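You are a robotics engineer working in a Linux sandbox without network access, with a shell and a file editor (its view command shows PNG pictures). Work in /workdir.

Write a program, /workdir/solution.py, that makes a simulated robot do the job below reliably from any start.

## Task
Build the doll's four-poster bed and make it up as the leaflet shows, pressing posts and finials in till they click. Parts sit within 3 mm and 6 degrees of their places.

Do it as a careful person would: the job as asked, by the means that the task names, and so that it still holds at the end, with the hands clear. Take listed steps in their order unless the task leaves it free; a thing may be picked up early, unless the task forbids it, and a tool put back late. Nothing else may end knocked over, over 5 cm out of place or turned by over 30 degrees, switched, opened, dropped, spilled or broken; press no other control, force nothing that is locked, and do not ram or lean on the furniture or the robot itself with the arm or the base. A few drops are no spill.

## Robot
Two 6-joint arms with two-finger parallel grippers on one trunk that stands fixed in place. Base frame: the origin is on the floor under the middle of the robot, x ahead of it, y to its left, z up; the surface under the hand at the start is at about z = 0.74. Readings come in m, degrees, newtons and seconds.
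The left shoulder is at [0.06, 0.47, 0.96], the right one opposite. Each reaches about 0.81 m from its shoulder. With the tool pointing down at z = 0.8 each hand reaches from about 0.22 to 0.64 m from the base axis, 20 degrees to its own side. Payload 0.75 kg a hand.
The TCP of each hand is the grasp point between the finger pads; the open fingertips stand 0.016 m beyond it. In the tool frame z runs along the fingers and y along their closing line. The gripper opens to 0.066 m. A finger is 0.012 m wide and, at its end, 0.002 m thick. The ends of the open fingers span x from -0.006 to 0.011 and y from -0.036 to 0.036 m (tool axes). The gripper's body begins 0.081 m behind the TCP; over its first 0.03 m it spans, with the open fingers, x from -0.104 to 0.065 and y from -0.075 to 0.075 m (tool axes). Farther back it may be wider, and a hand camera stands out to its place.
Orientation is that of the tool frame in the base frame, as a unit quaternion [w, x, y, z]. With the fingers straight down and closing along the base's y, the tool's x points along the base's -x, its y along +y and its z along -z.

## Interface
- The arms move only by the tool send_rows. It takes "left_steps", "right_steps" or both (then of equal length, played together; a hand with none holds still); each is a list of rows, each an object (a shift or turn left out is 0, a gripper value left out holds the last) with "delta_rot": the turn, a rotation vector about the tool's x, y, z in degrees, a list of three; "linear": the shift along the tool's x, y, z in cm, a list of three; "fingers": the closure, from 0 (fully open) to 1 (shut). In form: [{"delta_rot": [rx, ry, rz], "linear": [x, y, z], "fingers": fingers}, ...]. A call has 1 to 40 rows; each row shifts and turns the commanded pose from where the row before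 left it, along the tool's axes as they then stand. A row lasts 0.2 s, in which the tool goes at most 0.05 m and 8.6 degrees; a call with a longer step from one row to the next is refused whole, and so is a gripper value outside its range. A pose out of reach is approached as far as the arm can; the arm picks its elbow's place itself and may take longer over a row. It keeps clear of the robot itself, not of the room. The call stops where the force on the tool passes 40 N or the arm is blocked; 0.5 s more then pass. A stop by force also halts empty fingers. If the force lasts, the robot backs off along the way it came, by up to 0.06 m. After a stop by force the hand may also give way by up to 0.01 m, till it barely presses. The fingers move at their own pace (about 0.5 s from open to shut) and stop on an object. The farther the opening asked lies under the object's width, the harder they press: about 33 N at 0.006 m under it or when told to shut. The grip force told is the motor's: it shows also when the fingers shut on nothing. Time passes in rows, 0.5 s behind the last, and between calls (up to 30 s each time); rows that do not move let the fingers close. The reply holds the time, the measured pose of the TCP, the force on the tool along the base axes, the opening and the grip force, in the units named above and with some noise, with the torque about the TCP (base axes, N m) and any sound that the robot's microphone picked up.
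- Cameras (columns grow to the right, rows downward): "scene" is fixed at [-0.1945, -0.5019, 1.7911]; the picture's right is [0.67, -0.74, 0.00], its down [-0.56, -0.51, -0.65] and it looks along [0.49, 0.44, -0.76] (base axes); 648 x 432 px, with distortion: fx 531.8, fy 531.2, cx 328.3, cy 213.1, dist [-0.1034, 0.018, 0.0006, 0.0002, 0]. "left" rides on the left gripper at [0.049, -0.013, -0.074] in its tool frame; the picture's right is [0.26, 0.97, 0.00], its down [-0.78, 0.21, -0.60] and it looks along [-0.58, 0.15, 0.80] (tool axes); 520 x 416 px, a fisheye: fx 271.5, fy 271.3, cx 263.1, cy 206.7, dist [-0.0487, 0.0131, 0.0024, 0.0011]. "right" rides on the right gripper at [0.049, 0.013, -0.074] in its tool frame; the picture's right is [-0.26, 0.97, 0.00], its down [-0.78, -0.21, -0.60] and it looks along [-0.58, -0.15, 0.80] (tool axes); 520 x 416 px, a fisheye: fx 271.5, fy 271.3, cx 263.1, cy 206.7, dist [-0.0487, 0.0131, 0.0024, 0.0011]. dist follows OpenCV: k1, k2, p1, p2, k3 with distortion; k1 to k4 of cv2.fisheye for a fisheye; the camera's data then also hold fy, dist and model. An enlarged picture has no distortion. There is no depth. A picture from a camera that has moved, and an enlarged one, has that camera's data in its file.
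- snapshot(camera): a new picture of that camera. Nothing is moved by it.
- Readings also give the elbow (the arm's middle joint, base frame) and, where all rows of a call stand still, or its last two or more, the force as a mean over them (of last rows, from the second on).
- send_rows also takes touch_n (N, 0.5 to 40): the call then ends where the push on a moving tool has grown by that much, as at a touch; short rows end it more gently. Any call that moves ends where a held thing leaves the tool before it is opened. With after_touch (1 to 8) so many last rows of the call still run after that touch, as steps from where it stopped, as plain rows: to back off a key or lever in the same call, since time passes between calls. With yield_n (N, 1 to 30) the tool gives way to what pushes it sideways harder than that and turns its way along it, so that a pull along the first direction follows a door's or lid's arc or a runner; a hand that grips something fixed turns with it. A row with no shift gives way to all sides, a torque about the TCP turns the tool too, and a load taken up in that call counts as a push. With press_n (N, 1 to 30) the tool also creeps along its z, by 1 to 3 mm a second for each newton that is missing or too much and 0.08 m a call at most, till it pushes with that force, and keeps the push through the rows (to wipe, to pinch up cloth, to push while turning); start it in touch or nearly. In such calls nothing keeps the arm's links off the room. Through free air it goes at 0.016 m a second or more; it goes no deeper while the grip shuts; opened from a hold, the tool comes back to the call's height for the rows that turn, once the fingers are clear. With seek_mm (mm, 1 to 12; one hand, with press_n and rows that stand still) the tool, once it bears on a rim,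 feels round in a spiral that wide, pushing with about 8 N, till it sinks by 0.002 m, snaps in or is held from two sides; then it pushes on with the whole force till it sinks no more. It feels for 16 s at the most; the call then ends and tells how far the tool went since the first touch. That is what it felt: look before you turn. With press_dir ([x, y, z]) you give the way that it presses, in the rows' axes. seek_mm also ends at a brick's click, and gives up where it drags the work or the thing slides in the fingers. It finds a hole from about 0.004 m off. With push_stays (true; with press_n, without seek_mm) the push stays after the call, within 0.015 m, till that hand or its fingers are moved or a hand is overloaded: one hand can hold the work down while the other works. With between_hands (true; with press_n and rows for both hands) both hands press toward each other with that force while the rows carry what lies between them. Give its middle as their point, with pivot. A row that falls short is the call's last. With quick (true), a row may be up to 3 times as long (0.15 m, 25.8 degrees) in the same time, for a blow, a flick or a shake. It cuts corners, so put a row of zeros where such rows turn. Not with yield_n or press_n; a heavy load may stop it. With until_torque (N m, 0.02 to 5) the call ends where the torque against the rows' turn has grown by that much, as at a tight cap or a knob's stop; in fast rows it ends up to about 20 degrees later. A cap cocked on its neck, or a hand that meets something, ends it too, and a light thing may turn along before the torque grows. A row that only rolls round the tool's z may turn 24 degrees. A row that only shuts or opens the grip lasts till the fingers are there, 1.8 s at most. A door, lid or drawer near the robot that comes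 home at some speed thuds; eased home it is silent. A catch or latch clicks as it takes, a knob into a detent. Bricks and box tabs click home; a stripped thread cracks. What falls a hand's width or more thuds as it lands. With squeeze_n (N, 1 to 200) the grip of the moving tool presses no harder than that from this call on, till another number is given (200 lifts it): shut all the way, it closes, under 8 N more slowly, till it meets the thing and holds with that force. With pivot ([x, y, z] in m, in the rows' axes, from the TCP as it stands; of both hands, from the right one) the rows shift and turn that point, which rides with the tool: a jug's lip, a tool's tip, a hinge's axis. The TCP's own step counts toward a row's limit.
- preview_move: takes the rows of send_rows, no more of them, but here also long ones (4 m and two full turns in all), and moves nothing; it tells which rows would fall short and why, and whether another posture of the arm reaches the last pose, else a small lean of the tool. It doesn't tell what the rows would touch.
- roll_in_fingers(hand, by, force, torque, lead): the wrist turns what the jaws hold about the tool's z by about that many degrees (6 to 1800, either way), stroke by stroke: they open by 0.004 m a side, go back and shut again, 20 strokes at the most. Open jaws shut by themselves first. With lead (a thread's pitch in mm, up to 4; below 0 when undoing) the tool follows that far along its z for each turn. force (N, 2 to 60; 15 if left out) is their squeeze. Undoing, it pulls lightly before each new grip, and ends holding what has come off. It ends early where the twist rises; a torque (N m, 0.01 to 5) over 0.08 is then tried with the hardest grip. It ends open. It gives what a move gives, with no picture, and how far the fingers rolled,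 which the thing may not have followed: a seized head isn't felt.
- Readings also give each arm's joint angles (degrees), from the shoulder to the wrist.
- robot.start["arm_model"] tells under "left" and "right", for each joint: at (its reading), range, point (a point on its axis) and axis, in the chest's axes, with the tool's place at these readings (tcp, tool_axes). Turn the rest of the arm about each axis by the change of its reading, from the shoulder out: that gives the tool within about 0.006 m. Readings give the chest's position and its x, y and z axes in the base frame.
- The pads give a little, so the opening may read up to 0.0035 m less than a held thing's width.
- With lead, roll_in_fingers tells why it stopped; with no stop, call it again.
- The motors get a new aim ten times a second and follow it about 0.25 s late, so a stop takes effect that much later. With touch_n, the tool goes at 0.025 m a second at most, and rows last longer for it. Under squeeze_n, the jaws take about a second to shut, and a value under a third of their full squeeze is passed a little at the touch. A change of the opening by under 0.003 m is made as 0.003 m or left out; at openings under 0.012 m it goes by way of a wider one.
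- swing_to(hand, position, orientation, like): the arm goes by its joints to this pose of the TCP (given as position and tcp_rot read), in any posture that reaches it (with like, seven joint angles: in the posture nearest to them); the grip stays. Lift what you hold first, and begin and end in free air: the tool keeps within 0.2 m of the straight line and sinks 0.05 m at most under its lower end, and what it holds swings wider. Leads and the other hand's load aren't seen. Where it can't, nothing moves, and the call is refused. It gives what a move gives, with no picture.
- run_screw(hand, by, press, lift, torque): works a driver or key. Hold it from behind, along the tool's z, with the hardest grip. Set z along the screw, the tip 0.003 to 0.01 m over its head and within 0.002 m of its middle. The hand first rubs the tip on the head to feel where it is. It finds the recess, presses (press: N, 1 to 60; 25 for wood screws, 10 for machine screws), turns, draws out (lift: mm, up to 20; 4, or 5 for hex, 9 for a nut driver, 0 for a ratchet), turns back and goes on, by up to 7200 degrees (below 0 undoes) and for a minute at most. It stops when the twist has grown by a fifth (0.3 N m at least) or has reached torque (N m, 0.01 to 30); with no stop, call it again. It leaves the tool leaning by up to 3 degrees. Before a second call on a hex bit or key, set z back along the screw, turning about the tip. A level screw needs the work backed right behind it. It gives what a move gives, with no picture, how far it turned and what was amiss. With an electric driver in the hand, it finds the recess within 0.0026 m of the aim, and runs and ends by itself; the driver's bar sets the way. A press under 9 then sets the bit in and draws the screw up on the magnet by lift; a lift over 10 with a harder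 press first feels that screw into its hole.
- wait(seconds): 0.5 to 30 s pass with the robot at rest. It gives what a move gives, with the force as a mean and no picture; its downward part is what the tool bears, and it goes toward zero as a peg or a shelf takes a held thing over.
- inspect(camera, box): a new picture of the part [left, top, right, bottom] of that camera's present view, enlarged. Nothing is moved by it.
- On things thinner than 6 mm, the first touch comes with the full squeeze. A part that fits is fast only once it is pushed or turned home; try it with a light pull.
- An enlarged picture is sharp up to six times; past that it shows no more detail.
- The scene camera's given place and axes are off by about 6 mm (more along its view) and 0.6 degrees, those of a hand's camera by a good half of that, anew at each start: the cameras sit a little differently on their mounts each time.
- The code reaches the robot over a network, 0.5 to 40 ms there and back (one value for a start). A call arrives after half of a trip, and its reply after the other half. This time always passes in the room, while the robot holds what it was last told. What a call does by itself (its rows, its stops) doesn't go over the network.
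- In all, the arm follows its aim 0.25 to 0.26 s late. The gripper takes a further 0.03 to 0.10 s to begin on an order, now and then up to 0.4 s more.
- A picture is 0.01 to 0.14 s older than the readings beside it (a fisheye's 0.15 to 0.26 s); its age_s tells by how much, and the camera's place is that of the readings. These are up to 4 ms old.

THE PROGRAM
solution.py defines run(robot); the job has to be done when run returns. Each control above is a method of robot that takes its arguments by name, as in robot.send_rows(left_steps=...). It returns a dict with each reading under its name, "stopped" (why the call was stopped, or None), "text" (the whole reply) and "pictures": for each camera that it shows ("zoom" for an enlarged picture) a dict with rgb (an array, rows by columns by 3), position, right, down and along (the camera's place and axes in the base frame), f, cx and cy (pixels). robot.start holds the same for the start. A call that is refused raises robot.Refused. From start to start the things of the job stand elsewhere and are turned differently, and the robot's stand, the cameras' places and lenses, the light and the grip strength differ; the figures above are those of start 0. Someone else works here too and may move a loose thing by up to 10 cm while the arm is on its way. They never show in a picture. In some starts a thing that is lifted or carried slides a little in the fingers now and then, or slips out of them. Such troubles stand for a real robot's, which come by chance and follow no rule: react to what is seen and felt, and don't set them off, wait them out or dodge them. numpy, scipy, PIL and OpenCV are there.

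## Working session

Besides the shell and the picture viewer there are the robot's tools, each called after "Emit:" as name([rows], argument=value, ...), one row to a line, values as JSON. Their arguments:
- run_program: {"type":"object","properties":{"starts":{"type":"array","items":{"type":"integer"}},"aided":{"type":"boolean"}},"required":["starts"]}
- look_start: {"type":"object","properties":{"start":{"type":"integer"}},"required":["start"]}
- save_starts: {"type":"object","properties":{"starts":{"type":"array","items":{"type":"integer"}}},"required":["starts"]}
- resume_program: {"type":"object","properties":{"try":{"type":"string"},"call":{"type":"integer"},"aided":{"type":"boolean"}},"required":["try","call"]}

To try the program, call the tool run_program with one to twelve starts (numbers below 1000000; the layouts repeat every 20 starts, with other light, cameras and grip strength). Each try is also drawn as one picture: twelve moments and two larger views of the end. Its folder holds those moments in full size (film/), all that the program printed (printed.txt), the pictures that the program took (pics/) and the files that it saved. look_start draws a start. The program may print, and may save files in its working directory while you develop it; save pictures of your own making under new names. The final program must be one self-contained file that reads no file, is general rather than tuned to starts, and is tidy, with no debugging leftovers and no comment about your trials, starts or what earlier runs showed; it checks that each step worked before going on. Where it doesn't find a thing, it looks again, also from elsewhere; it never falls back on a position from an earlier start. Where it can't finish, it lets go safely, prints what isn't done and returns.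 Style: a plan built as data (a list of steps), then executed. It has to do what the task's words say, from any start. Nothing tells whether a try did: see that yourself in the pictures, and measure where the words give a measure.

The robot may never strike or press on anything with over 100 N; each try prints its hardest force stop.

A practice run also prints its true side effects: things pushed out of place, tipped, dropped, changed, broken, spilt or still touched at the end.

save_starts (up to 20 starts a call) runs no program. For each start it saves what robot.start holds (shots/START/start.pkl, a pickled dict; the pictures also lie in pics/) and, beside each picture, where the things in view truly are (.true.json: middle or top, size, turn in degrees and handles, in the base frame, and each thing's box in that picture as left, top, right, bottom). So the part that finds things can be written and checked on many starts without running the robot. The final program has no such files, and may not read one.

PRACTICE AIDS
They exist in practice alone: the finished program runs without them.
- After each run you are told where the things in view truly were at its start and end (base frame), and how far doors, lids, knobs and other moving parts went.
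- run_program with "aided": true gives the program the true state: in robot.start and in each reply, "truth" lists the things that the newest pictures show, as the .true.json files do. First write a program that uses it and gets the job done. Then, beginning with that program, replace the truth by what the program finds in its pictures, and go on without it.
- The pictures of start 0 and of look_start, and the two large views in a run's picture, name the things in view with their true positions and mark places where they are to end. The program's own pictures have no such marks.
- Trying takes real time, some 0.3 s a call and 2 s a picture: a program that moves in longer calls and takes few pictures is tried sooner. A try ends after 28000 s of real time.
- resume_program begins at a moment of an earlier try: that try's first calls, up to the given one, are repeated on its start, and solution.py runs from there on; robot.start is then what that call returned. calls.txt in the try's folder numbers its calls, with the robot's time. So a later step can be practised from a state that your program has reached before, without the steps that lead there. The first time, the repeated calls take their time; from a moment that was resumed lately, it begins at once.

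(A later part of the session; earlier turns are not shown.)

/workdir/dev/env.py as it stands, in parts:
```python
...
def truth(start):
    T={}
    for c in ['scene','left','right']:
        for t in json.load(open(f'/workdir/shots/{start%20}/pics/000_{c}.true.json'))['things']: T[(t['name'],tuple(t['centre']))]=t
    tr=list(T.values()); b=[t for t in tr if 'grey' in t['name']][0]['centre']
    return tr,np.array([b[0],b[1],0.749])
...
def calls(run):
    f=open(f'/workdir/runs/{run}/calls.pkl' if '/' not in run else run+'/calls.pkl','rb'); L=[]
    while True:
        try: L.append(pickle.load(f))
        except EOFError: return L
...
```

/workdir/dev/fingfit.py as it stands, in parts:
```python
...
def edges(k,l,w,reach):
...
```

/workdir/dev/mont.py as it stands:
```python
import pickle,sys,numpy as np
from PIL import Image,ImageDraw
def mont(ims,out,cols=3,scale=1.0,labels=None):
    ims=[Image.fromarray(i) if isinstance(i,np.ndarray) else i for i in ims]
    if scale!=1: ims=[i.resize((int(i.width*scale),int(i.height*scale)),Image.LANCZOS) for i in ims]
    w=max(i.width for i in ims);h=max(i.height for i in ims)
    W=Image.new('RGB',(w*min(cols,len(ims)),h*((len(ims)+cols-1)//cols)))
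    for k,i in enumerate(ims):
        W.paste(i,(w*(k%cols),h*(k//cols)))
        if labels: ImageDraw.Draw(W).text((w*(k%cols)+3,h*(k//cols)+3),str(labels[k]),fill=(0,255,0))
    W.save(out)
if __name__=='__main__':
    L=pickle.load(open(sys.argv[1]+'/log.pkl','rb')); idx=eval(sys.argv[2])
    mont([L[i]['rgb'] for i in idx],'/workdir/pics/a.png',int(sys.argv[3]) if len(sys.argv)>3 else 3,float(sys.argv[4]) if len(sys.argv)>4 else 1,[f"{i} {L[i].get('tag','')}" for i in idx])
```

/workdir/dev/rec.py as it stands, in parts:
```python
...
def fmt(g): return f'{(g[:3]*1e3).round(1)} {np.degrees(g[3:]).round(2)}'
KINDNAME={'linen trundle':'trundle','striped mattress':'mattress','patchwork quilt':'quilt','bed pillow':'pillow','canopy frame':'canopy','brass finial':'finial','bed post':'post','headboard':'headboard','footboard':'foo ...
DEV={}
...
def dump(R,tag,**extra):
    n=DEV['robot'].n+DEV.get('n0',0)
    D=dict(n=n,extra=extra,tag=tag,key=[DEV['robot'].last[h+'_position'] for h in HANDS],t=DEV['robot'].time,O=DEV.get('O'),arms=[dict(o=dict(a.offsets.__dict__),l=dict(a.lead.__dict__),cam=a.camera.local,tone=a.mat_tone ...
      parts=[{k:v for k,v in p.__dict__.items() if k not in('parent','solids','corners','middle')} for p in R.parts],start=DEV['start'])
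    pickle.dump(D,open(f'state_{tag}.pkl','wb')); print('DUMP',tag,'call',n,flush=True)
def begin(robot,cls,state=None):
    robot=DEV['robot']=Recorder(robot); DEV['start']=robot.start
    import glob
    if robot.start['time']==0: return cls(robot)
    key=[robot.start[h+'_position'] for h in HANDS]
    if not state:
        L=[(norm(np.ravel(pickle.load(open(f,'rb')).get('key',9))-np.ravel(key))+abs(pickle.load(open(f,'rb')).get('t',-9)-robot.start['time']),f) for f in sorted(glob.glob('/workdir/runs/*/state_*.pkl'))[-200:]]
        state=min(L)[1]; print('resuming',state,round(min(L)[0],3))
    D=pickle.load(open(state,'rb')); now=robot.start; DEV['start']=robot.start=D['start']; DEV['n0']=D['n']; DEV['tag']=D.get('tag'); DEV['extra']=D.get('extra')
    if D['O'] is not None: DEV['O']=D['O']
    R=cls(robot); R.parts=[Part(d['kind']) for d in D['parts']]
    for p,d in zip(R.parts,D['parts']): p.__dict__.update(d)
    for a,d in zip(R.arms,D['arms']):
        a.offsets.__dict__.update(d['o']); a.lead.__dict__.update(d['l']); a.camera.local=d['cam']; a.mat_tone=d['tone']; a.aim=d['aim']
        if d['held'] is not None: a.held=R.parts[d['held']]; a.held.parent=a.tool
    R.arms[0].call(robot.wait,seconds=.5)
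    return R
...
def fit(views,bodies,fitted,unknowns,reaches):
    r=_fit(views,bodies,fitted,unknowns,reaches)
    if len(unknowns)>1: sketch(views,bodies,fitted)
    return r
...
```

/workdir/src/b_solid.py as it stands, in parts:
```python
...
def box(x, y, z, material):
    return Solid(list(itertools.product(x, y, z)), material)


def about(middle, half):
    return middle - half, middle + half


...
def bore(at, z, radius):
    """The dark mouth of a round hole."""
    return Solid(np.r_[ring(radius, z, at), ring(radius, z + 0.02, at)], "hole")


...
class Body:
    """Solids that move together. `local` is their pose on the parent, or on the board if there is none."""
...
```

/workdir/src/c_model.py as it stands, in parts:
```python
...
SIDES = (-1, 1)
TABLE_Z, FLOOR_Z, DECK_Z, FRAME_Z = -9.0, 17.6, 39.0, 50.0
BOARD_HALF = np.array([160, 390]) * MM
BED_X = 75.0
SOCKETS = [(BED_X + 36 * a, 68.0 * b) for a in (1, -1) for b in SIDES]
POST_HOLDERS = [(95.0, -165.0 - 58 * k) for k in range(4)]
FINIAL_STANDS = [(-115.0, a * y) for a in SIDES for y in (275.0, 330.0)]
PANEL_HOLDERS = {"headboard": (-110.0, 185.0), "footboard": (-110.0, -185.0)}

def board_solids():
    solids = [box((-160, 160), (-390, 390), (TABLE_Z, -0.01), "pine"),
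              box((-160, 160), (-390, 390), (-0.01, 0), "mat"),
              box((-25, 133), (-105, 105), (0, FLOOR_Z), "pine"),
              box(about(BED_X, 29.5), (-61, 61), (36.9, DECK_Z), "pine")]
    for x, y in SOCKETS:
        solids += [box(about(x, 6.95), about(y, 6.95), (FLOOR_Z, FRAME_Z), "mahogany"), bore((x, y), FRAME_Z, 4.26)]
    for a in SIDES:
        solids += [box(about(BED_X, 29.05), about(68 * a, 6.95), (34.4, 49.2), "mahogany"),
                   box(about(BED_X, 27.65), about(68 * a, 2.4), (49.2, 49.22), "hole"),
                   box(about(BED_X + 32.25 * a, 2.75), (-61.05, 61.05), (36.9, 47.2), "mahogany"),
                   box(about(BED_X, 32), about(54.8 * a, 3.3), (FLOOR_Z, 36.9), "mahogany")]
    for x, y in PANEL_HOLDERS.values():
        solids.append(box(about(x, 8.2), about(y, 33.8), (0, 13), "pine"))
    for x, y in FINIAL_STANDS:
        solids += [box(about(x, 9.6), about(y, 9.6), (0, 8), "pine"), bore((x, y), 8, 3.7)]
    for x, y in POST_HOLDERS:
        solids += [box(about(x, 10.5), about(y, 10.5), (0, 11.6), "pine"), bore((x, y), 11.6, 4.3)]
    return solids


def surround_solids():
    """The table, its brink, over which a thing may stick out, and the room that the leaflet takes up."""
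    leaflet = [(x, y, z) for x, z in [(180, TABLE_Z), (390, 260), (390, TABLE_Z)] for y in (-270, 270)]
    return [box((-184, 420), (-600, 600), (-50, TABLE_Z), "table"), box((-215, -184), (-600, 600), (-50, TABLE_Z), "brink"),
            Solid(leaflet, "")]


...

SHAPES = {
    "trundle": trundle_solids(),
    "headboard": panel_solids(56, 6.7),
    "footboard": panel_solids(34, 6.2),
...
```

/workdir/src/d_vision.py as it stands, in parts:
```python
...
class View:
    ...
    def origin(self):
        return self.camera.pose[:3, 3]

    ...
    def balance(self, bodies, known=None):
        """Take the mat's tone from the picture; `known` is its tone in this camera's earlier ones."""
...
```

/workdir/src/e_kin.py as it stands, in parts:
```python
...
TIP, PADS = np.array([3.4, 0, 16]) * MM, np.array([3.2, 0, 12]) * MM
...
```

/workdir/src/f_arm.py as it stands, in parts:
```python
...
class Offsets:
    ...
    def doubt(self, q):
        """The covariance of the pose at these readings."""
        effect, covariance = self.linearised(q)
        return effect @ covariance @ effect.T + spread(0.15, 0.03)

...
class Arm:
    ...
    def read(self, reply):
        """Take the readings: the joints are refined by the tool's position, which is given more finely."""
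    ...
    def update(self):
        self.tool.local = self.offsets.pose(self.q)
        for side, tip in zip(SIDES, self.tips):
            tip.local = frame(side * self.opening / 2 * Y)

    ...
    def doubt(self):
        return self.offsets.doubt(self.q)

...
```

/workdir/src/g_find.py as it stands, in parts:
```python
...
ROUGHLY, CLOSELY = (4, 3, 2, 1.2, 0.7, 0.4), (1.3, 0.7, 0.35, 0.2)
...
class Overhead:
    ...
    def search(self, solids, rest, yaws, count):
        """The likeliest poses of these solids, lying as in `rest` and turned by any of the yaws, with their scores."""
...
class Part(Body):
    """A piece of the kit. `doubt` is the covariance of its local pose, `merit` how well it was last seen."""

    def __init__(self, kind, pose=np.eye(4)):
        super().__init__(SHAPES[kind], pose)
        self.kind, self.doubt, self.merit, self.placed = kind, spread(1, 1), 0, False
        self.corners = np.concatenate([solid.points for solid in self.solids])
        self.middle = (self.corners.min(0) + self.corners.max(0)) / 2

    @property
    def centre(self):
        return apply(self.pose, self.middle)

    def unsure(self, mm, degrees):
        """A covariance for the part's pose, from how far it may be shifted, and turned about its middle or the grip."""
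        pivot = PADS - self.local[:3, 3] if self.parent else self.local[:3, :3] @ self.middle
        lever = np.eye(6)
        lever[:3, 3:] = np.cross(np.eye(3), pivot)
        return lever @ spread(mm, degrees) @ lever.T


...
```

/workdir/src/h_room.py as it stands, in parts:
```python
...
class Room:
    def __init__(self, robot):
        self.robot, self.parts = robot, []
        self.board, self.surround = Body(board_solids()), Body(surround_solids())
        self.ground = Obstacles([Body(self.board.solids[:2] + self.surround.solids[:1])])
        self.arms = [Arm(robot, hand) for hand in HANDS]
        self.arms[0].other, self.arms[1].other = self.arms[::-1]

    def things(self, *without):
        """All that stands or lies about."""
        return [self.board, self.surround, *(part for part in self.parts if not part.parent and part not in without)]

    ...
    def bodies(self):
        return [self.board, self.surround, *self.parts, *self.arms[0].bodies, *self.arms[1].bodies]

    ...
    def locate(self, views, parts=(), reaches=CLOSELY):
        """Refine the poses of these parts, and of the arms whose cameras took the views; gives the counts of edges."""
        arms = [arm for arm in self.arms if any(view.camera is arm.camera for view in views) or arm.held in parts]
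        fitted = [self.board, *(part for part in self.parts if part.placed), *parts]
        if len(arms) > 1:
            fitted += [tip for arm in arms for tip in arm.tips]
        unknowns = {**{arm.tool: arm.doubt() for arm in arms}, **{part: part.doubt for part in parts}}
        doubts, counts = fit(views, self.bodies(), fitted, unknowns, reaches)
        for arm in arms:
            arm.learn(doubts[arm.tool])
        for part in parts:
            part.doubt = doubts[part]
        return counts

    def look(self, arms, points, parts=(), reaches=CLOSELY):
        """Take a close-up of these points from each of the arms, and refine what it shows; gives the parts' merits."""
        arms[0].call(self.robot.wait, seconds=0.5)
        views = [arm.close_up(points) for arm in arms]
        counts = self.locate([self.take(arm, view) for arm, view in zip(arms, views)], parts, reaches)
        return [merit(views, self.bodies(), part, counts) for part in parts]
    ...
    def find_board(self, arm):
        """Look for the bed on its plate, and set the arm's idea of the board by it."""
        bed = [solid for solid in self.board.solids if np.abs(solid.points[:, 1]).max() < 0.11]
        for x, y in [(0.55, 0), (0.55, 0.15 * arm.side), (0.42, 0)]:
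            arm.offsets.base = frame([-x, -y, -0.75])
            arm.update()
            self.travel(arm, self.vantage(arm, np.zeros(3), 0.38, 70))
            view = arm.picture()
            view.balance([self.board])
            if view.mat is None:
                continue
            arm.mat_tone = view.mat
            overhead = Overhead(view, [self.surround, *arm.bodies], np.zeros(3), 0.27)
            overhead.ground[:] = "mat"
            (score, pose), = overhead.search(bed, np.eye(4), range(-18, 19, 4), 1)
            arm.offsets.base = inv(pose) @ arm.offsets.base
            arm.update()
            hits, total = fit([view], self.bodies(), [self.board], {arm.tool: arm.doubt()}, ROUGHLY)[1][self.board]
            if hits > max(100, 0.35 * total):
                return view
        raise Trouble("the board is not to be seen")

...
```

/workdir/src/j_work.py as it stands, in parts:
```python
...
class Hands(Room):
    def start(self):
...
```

View /tmp/a.png

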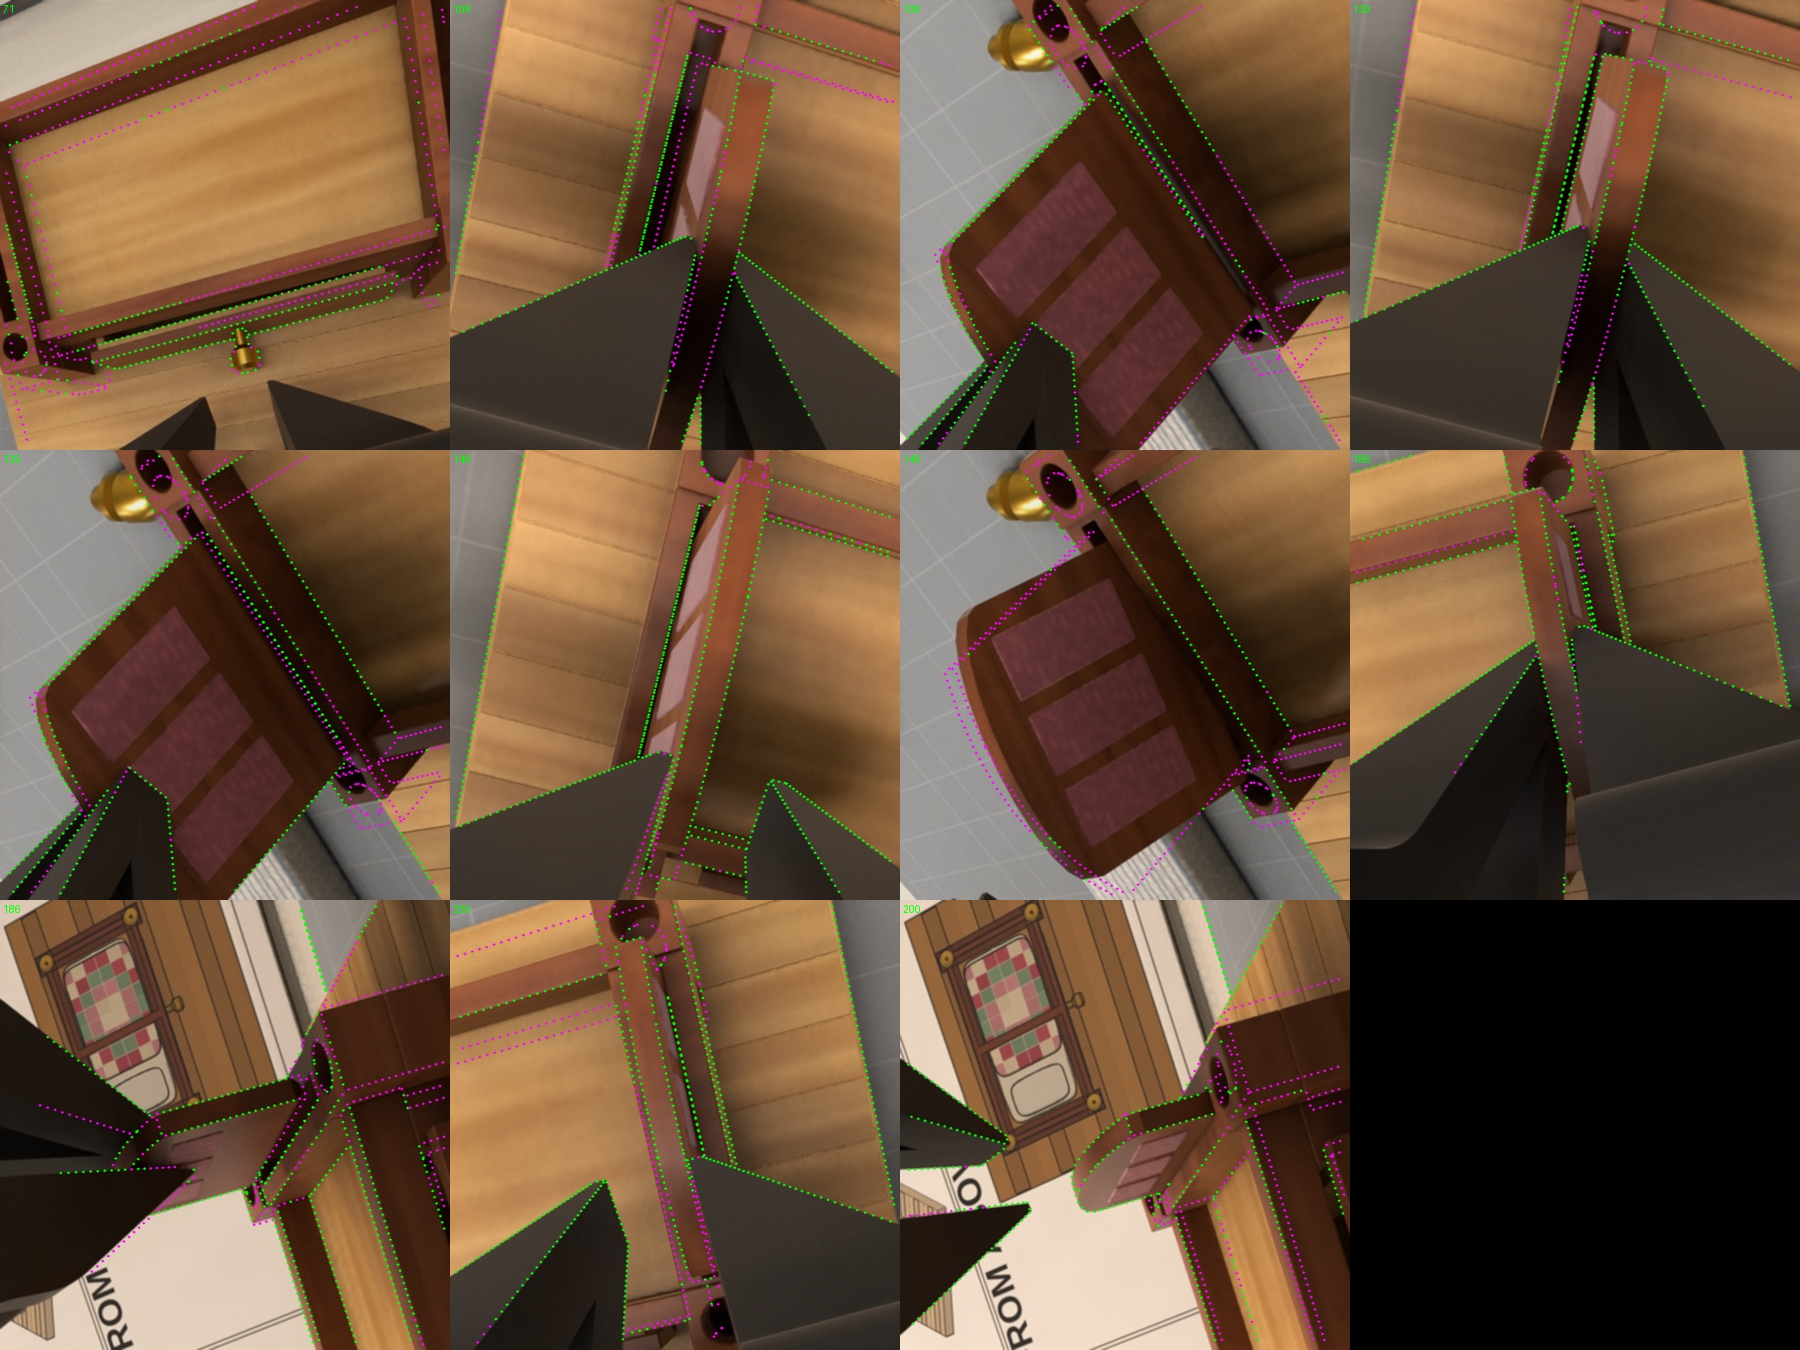

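```bash
cd /workdir; python3 - <<'E'
exec(open('/workdir/dev/env.py').read())
tr,O=truth(1)
for t in tr: print(t)
L=calls('024_start41')
last=None
for k,(n,a,r) in enumerate(L):
    if isinstance(r,dict) and r.get('truth'):
        s=[(t['name'],t['centre'],t['yaw'],t.get('tilt')) for t in r['truth'] if 'frame' in t['name'] and 'canopy' not in t['name'] or 'grey' in t['name']]
        if s!=last: print(k+36,s); last=s
E
```

```text
{'name': 'linen trundle', 'centre': [0.334, 0.065, 0.758], 'size': [0.104, 0.082, 0.018], 'yaw': 4.0, 'tilt': 0, 'foot_top_z': [0.749, 0.766], 'box': [394, 9, 471, 107]}
{'name': 'headboard', 'centre': [0.34, 0.205, 0.777], 'size': [0.054, 0.004, 0.056], 'yaw': -90.0, 'tilt': 0, 'foot_top_z': [0.749, 0.805], 'box': [480, 41, 527, 80]}
{'name': 'footboard', 'centre': [0.34, -0.165, 0.766], 'size': [0.054, 0.004, 0.034], 'yaw': -90.0, 'tilt': 0, 'foot_top_z': [0.749, 0.783], 'box': [267, 84, 307, 102]}
{'name': 'striped mattress', 'centre': [0.449, 0.213, 0.758], 'size': [0.119, 0.056, 0.018], 'yaw': -5.0, 'tilt': 0, 'foot_top_z': [0.749, 0.767], 'box': [471, 71, 525, 157]}
{'name': 'patchwork quilt', 'centre': [0.573, 0.326, 0.753], 'size': [0.082, 0.056, 0.009], 'yaw': -23.0, 'tilt': 0, 'foot_top_z': [0.749, 0.758], 'box': [520, 144, 538, 158]}
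{'name': 'bed pillow', 'centre': [0.283, 0.302, 0.753], 'size': [0.026, 0.044, 0.012], 'yaw': -65.0, 'tilt': 21, 'foot_top_z': [0.738, 0.767], 'box': [510, 10, 530, 41]}
{'name': 'canopy frame', 'centre': [0.44, -0.21, 0.757], 'size': [0.149, 0.085, 0.017], 'yaw': -90.0, 'tilt': 0, 'foot_top_z': [0.749, 0.766], 'box': [220, 121, 331, 199]}
{'name': 'bed post', 'centre': [0.545, -0.145, 0.808], 'size': [0.013, 0.013, 0.117], 'yaw': -90.0, 'tilt': 0, 'foot_top_z': [0.749, 0.866], 'box': [327, 203, 346, 252]}
{'name': 'bed post', 'centre': [0.545, -0.203, 0.808], 'size': [0.013, 0.013, 0.117], 'yaw': -90.0, 'tilt': 0, 'foot_top_z': [0.749, 0.866], 'box': [295, 211, 307, 261]}
{'name': 'bed post', 'centre': [0.545, -0.261, 0.808], 'size': [0.013, 0.013, 0.117], 'yaw': -90.0, 'tilt': 0, 'foot_top_z': [0.749, 0.866], 'box': [259, 219, 270, 267]}
{'name': 'bed post', 'centre': [0.545, -0.319, 0.808], 'size': [0.013, 0.013, 0.117], 'yaw': -90.0, 'tilt': 0, 'foot_top_z': [0.749, 0.866], 'box': [223, 225, 239, 275]}
{'name': 'brass finial', 'centre': [0.56, 0.161, 0.755], 'size': [0.012, 0.012, 0.026], 'yaw': 71.0, 'tilt': 90, 'foot_top_z': [0.749, 0.761]}
{'name': 'brass finial', 'centre': [0.278, 0.154, 0.746], 'size': [0.012, 0.012, 0.026], 'yaw': 175.0, 'tilt': 90, 'foot_top_z': [0.739, 0.753], 'box': [456, 14, 476, 31]}
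{'name': 'brass finial', 'centre': [0.367, -0.296, 0.755], 'size': [0.012, 0.012, 0.026], 'yaw': 178.0, 'tilt': 90, 'foot_top_z': [0.749, 0.761], 'box': [202, 126, 213, 143]}
{'name': 'brass finial', 'centre': [0.363, -0.258, 0.755], 'size': [0.012, 0.012, 0.026], 'yaw': -26.0, 'tilt': 90, 'foot_top_z': [0.749, 0.761], 'box': [224, 116, 234, 134]}
{'name': 'grey project board', 'centre': [0.45, 0.02, 0.751], 'size': [0.78, 0.32, 0.022], 'yaw': -90.0, 'tilt': 0, 'foot_top_z': [0.74, 0.762], 'box': [143, -36, 560, 250]}
36 []
38 [('grey project board', [0.45, 0.02, 0.751], -90.0, 0)]
45 []
46 [('grey project board', [0.45, 0.02, 0.751], -90.0, 0)]
93 [('bed frame', [0.509, 0.023, 0.774], -91.0, 0)]
140 [('bed frame', [0.507, 0.023, 0.774], -91.0, 0)]
168 [('grey project board', [0.45, 0.02, 0.751], -90.0, 0)]
170 [('bed frame', [0.507, 0.023, 0.774], -91.0, 0)]
191 [('bed frame', [0.51, 0.025, 0.774], -91.0, 0)]
```

View /workdir/runs/024_start41/film.png

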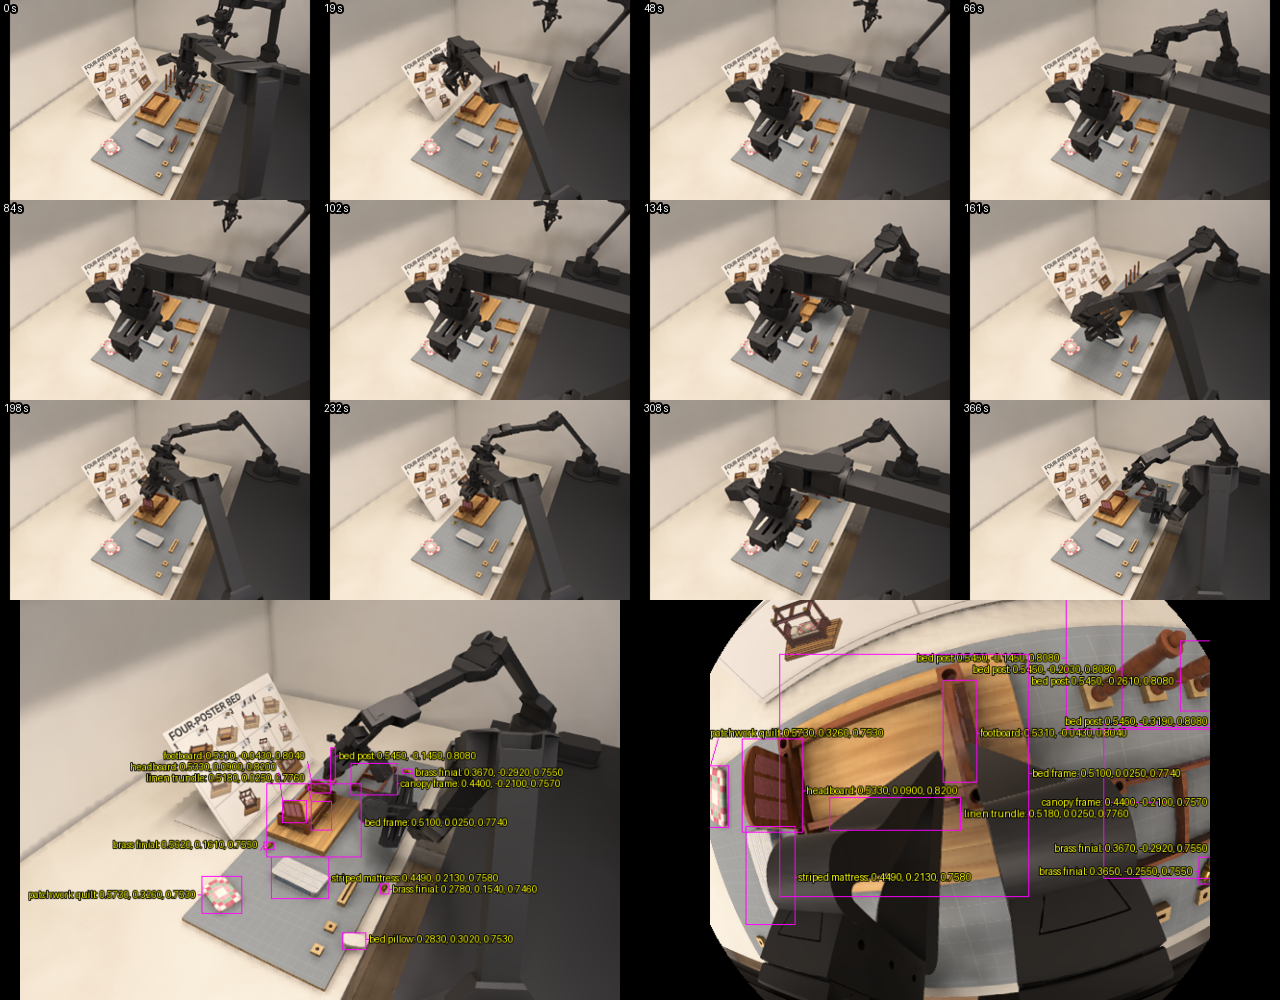

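```bash
cd /workdir; python3 - <<'E'
exec(open('/workdir/dev/env.py').read())
for s in range(20):
    tr,O=truth(s)
    print(s,[((np.array(t['centre'])-O).round(4)*1e3,t['yaw'],t['size']) for t in tr if t['name']=='bed frame'])
E
cat runs/024_start41/calls.txt | sed -n 58,75p | cut -c1-200
```

```text
0 []
1 []
2 []
3 []
4 []
5 []
6 []
7 []
8 []
9 []
10 []
11 []
12 [(array([54.,  0., 25.]), -90.0, [0.21, 0.158, 0.05])]
13 []
14 []
15 []
16 [(array([54.,  0., 25.]), -90.0, [0.21, 0.158, 0.05])]
17 []
18 []
19 []
58 127.6 s send_rows
59 131.3 s send_rows
60 132.3 s wait
61 132.3 s inspect
62 134.3 s send_rows
63 135.3 s send_rows
64 136.2 s send_rows
65 138.3 s send_rows
66 140.5 s send_rows
67 141.8 s send_rows
68 142.8 s send_rows
69 144.5 s send_rows
70 145.5 s wait
71 145.5 s inspect
72 151.3 s send_rows
73 151.3 s inspect
74 151.9 s inspect
75 158.6 s send_rows
```

```bash
cd /workdir; cp -r src /tmp/src_ctx4; python3 - <<'E'
import re
def sub(f,a,b,n=1):
    s=open(f).read(); assert s.count(a)>=1,(f,a); open(f,'w').write(s.replace(a,b) if n==0 else s.replace(a,b,n))
f='src/c_model.py'
s=open(f).read()
i=s.index('def board_solids'); j=s.index('def surround_solids')
s=s[:i]+'''def board_solids():
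    solids = [box((-160, 160), (-390, 390), (TABLE_Z, -0.01), "pine"), box((-160, 160), (-390, 390), (-0.01, 0), "mat")]
    for x, y in PANEL_HOLDERS.values():
        solids.append(box(about(x, 8.2), about(y, 33.8), (0, 13), "pine"))
    for x, y in FINIAL_STANDS:
        solids += [box(about(x, 9.6), about(y, 9.6), (0, 8), "pine"), bore((x, y), 8, 3.7)]
    for x, y in POST_HOLDERS:
        solids += [box(about(x, 10.5), about(y, 10.5), (0, 11.6), "pine"), bore((x, y), 11.6, 4.3)]
    return solids


def bed_solids():
    """The bed's frame on its plate, which stands loose on the mat; it starts out with its origin on the board's."""
    solids = [box((-25, 133), (-105, 105), (0, FLOOR_Z), "pine"), box(about(BED_X, 29.5), (-61, 61), (36.9, DECK_Z), "pine")]
    for x, y in SOCKETS:
        solids += [box(about(x, 6.95), about(y, 6.95), (FLOOR_Z, FRAME_Z), "mahogany"), bore((x, y), FRAME_Z, 4.26)]
    for a in SIDES:
        solids += [box(about(BED_X, 29.05), about(68 * a, 6.95), (34.4, SLOT_Z), "mahogany"),
                   box(about(BED_X, 27.65), about(68 * a, 2.4), (SLOT_Z, SLOT_Z + 0.02), "hole"),
                   box(about(BED_X + 32.25 * a, 2.75), (-61.05, 61.05), (36.9, 47.2), "mahogany"),
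                   box(about(BED_X, 32), about(54.8 * a, 3.3), (FLOOR_Z, 36.9), "mahogany")]
    return solids


'''+s[j:]
s=s.replace('TABLE_Z, FLOOR_Z, DECK_Z, FRAME_Z = -9.0, 17.6, 39.0, 50.0','TABLE_Z, FLOOR_Z, DECK_Z, SLOT_Z, FRAME_Z = -9.0, 17.6, 39.0, 49.2, 50.0')
s=s.replace('SHAPES = {\n','SHAPES = {\n    "bed": bed_solids(),\n')
open(f,'w').write(s)

f='src/g_find.py'
sub(f,'''        pivot = PADS - self.local[:3, 3] if self.parent else self.local[:3, :3] @ self.middle''','''        pivot = PADS - self.local[:3, 3] if self.carried else self.local[:3, :3] @ self.middle''')
sub(f,'''    def unsure(self, mm''','''    @property
    def carried(self):
        return self.parent is not None and not self.placed

    def unsure(self, mm''')

f='src/h_room.py'
sub(f,'''        self.board, self.surround = Body(board_solids()), Body(surround_solids())
''','''        self.board, self.surround, self.bed = Body(board_solids()), Body(surround_solids()), Part("bed")
        self.bed.doubt = self.bed.unsure((0.2, 0.2, 0.02), (0.01, 0.01, 0.05))
''')
sub(f,'''return [self.board, self.surround, *(part for part in self.parts if not part.parent and part not in without)]''','''return [self.board, self.surround, self.bed, *(part for part in self.parts if not part.carried and part not in without)]''')
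sub(f,'''return [self.board, self.surround, *self.parts,''','''return [self.board, self.surround, self.bed, *self.parts,''')
sub(f,'''        """Refine the poses of these parts, and of the arms whose cameras took the views; gives the counts of edges."""
''','''        """Refine the poses of the bed, these parts and the arms whose cameras took the views; gives the counts of edges."""
        parts = [self.bed, *parts]
''')
sub(f,'''            part.doubt = doubts[part]
        return counts
''','''            part.doubt = doubts[part]
        self.shove(0.15)
        return counts

    def shove(self, mm):
        """Allow for the bed having slid by about so much."""
        self.bed.doubt = self.bed.doubt + self.bed.unsure((mm, mm, 0), (0, 0, 0.4 * mm))
''')
sub(f,'''        bed = [solid for solid in self.board.solids if np.abs(solid.points[:, 1]).max() < 0.11]
''','')
sub(f,'view.balance([self.board])','view.balance([self.board, self.bed])')
sub(f,'overhead.search(bed, np','overhead.search(self.bed.solids, np')
sub(f,'''            hits, total = fit([view], self.bodies(), [self.board], {arm.tool: arm.doubt()}, ROUGHLY)[1][self.board]
''','''            counts = fit([view], self.bodies(), [self.board, self.bed], {arm.tool: arm.doubt()}, ROUGHLY)[1]
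            hits, total = np.sum(list(counts.values()), 0)
''')
f='dev/rec.py'
sub(f,"parts=[{k:v for k,v in p.__dict__.items() if k not in('parent','solids','corners','middle')} for p in R.parts]","bed=(R.bed.local,R.bed.doubt),parts=[{k:v for k,v in p.__dict__.items() if k not in('parent','solids','corners','middle')} for p in R.parts]")
sub(f,"    for p,d in zip(R.parts,D['parts']): p.__dict__.update(d)\n","    for p,d in zip(R.parts,D['parts']): p.__dict__.update(d); p.parent=R.bed if p.placed else None\n    if 'bed' in D: R.bed.local,R.bed.doubt=D['bed']\n    DEV['R']=R\n")
sub(f,"    if robot.start['time']==0: return cls(robot)","    if robot.start['time']==0: DEV['R']=cls(robot); return DEV['R']")
sub(f,"KINDNAME={","KINDNAME={'bed frame':'bed',")
sub(f,"if len(unknowns)>1: sketch","if len(unknowns)>2: sketch")
E
cat dev/dry.py
```

```text
# replays recorded replies through solution.py (arguments are ignored)
import sys,pickle,os,numpy as np
def calls(run):
    f=open(f'/workdir/runs/{run}/calls.pkl','rb'); L=[]
    while True:
        try: L.append(pickle.load(f))
        except EOFError: return L
class End(BaseException): pass
class Replay:
    class Refused(Exception): pass
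    def __init__(s,run): s.L=calls(run); s.start=s.L[0][2]; s.i=0
    def __getattr__(s,name):
        def call(**k):
            s.i+=1
            if s.i>=len(s.L): raise End('end of record')
            n,a,r=s.L[s.i]
            if n!=name or a.get('camera')!=k.get('camera'): raise End(f'call {s.i}: {name} but recorded {n}')
            if isinstance(r,str): raise s.Refused(r)
            return r
        return call
if __name__=='__main__':
    os.makedirs('/tmp/dry',exist_ok=True); os.chdir('/tmp/dry'); G={'__name__':'sol'}; exec(compile(open('/workdir/solution.py').read(),'solution.py','exec'),G)
    try: G['run'](Replay(sys.argv[1]))
    except End as e: print(e)
```

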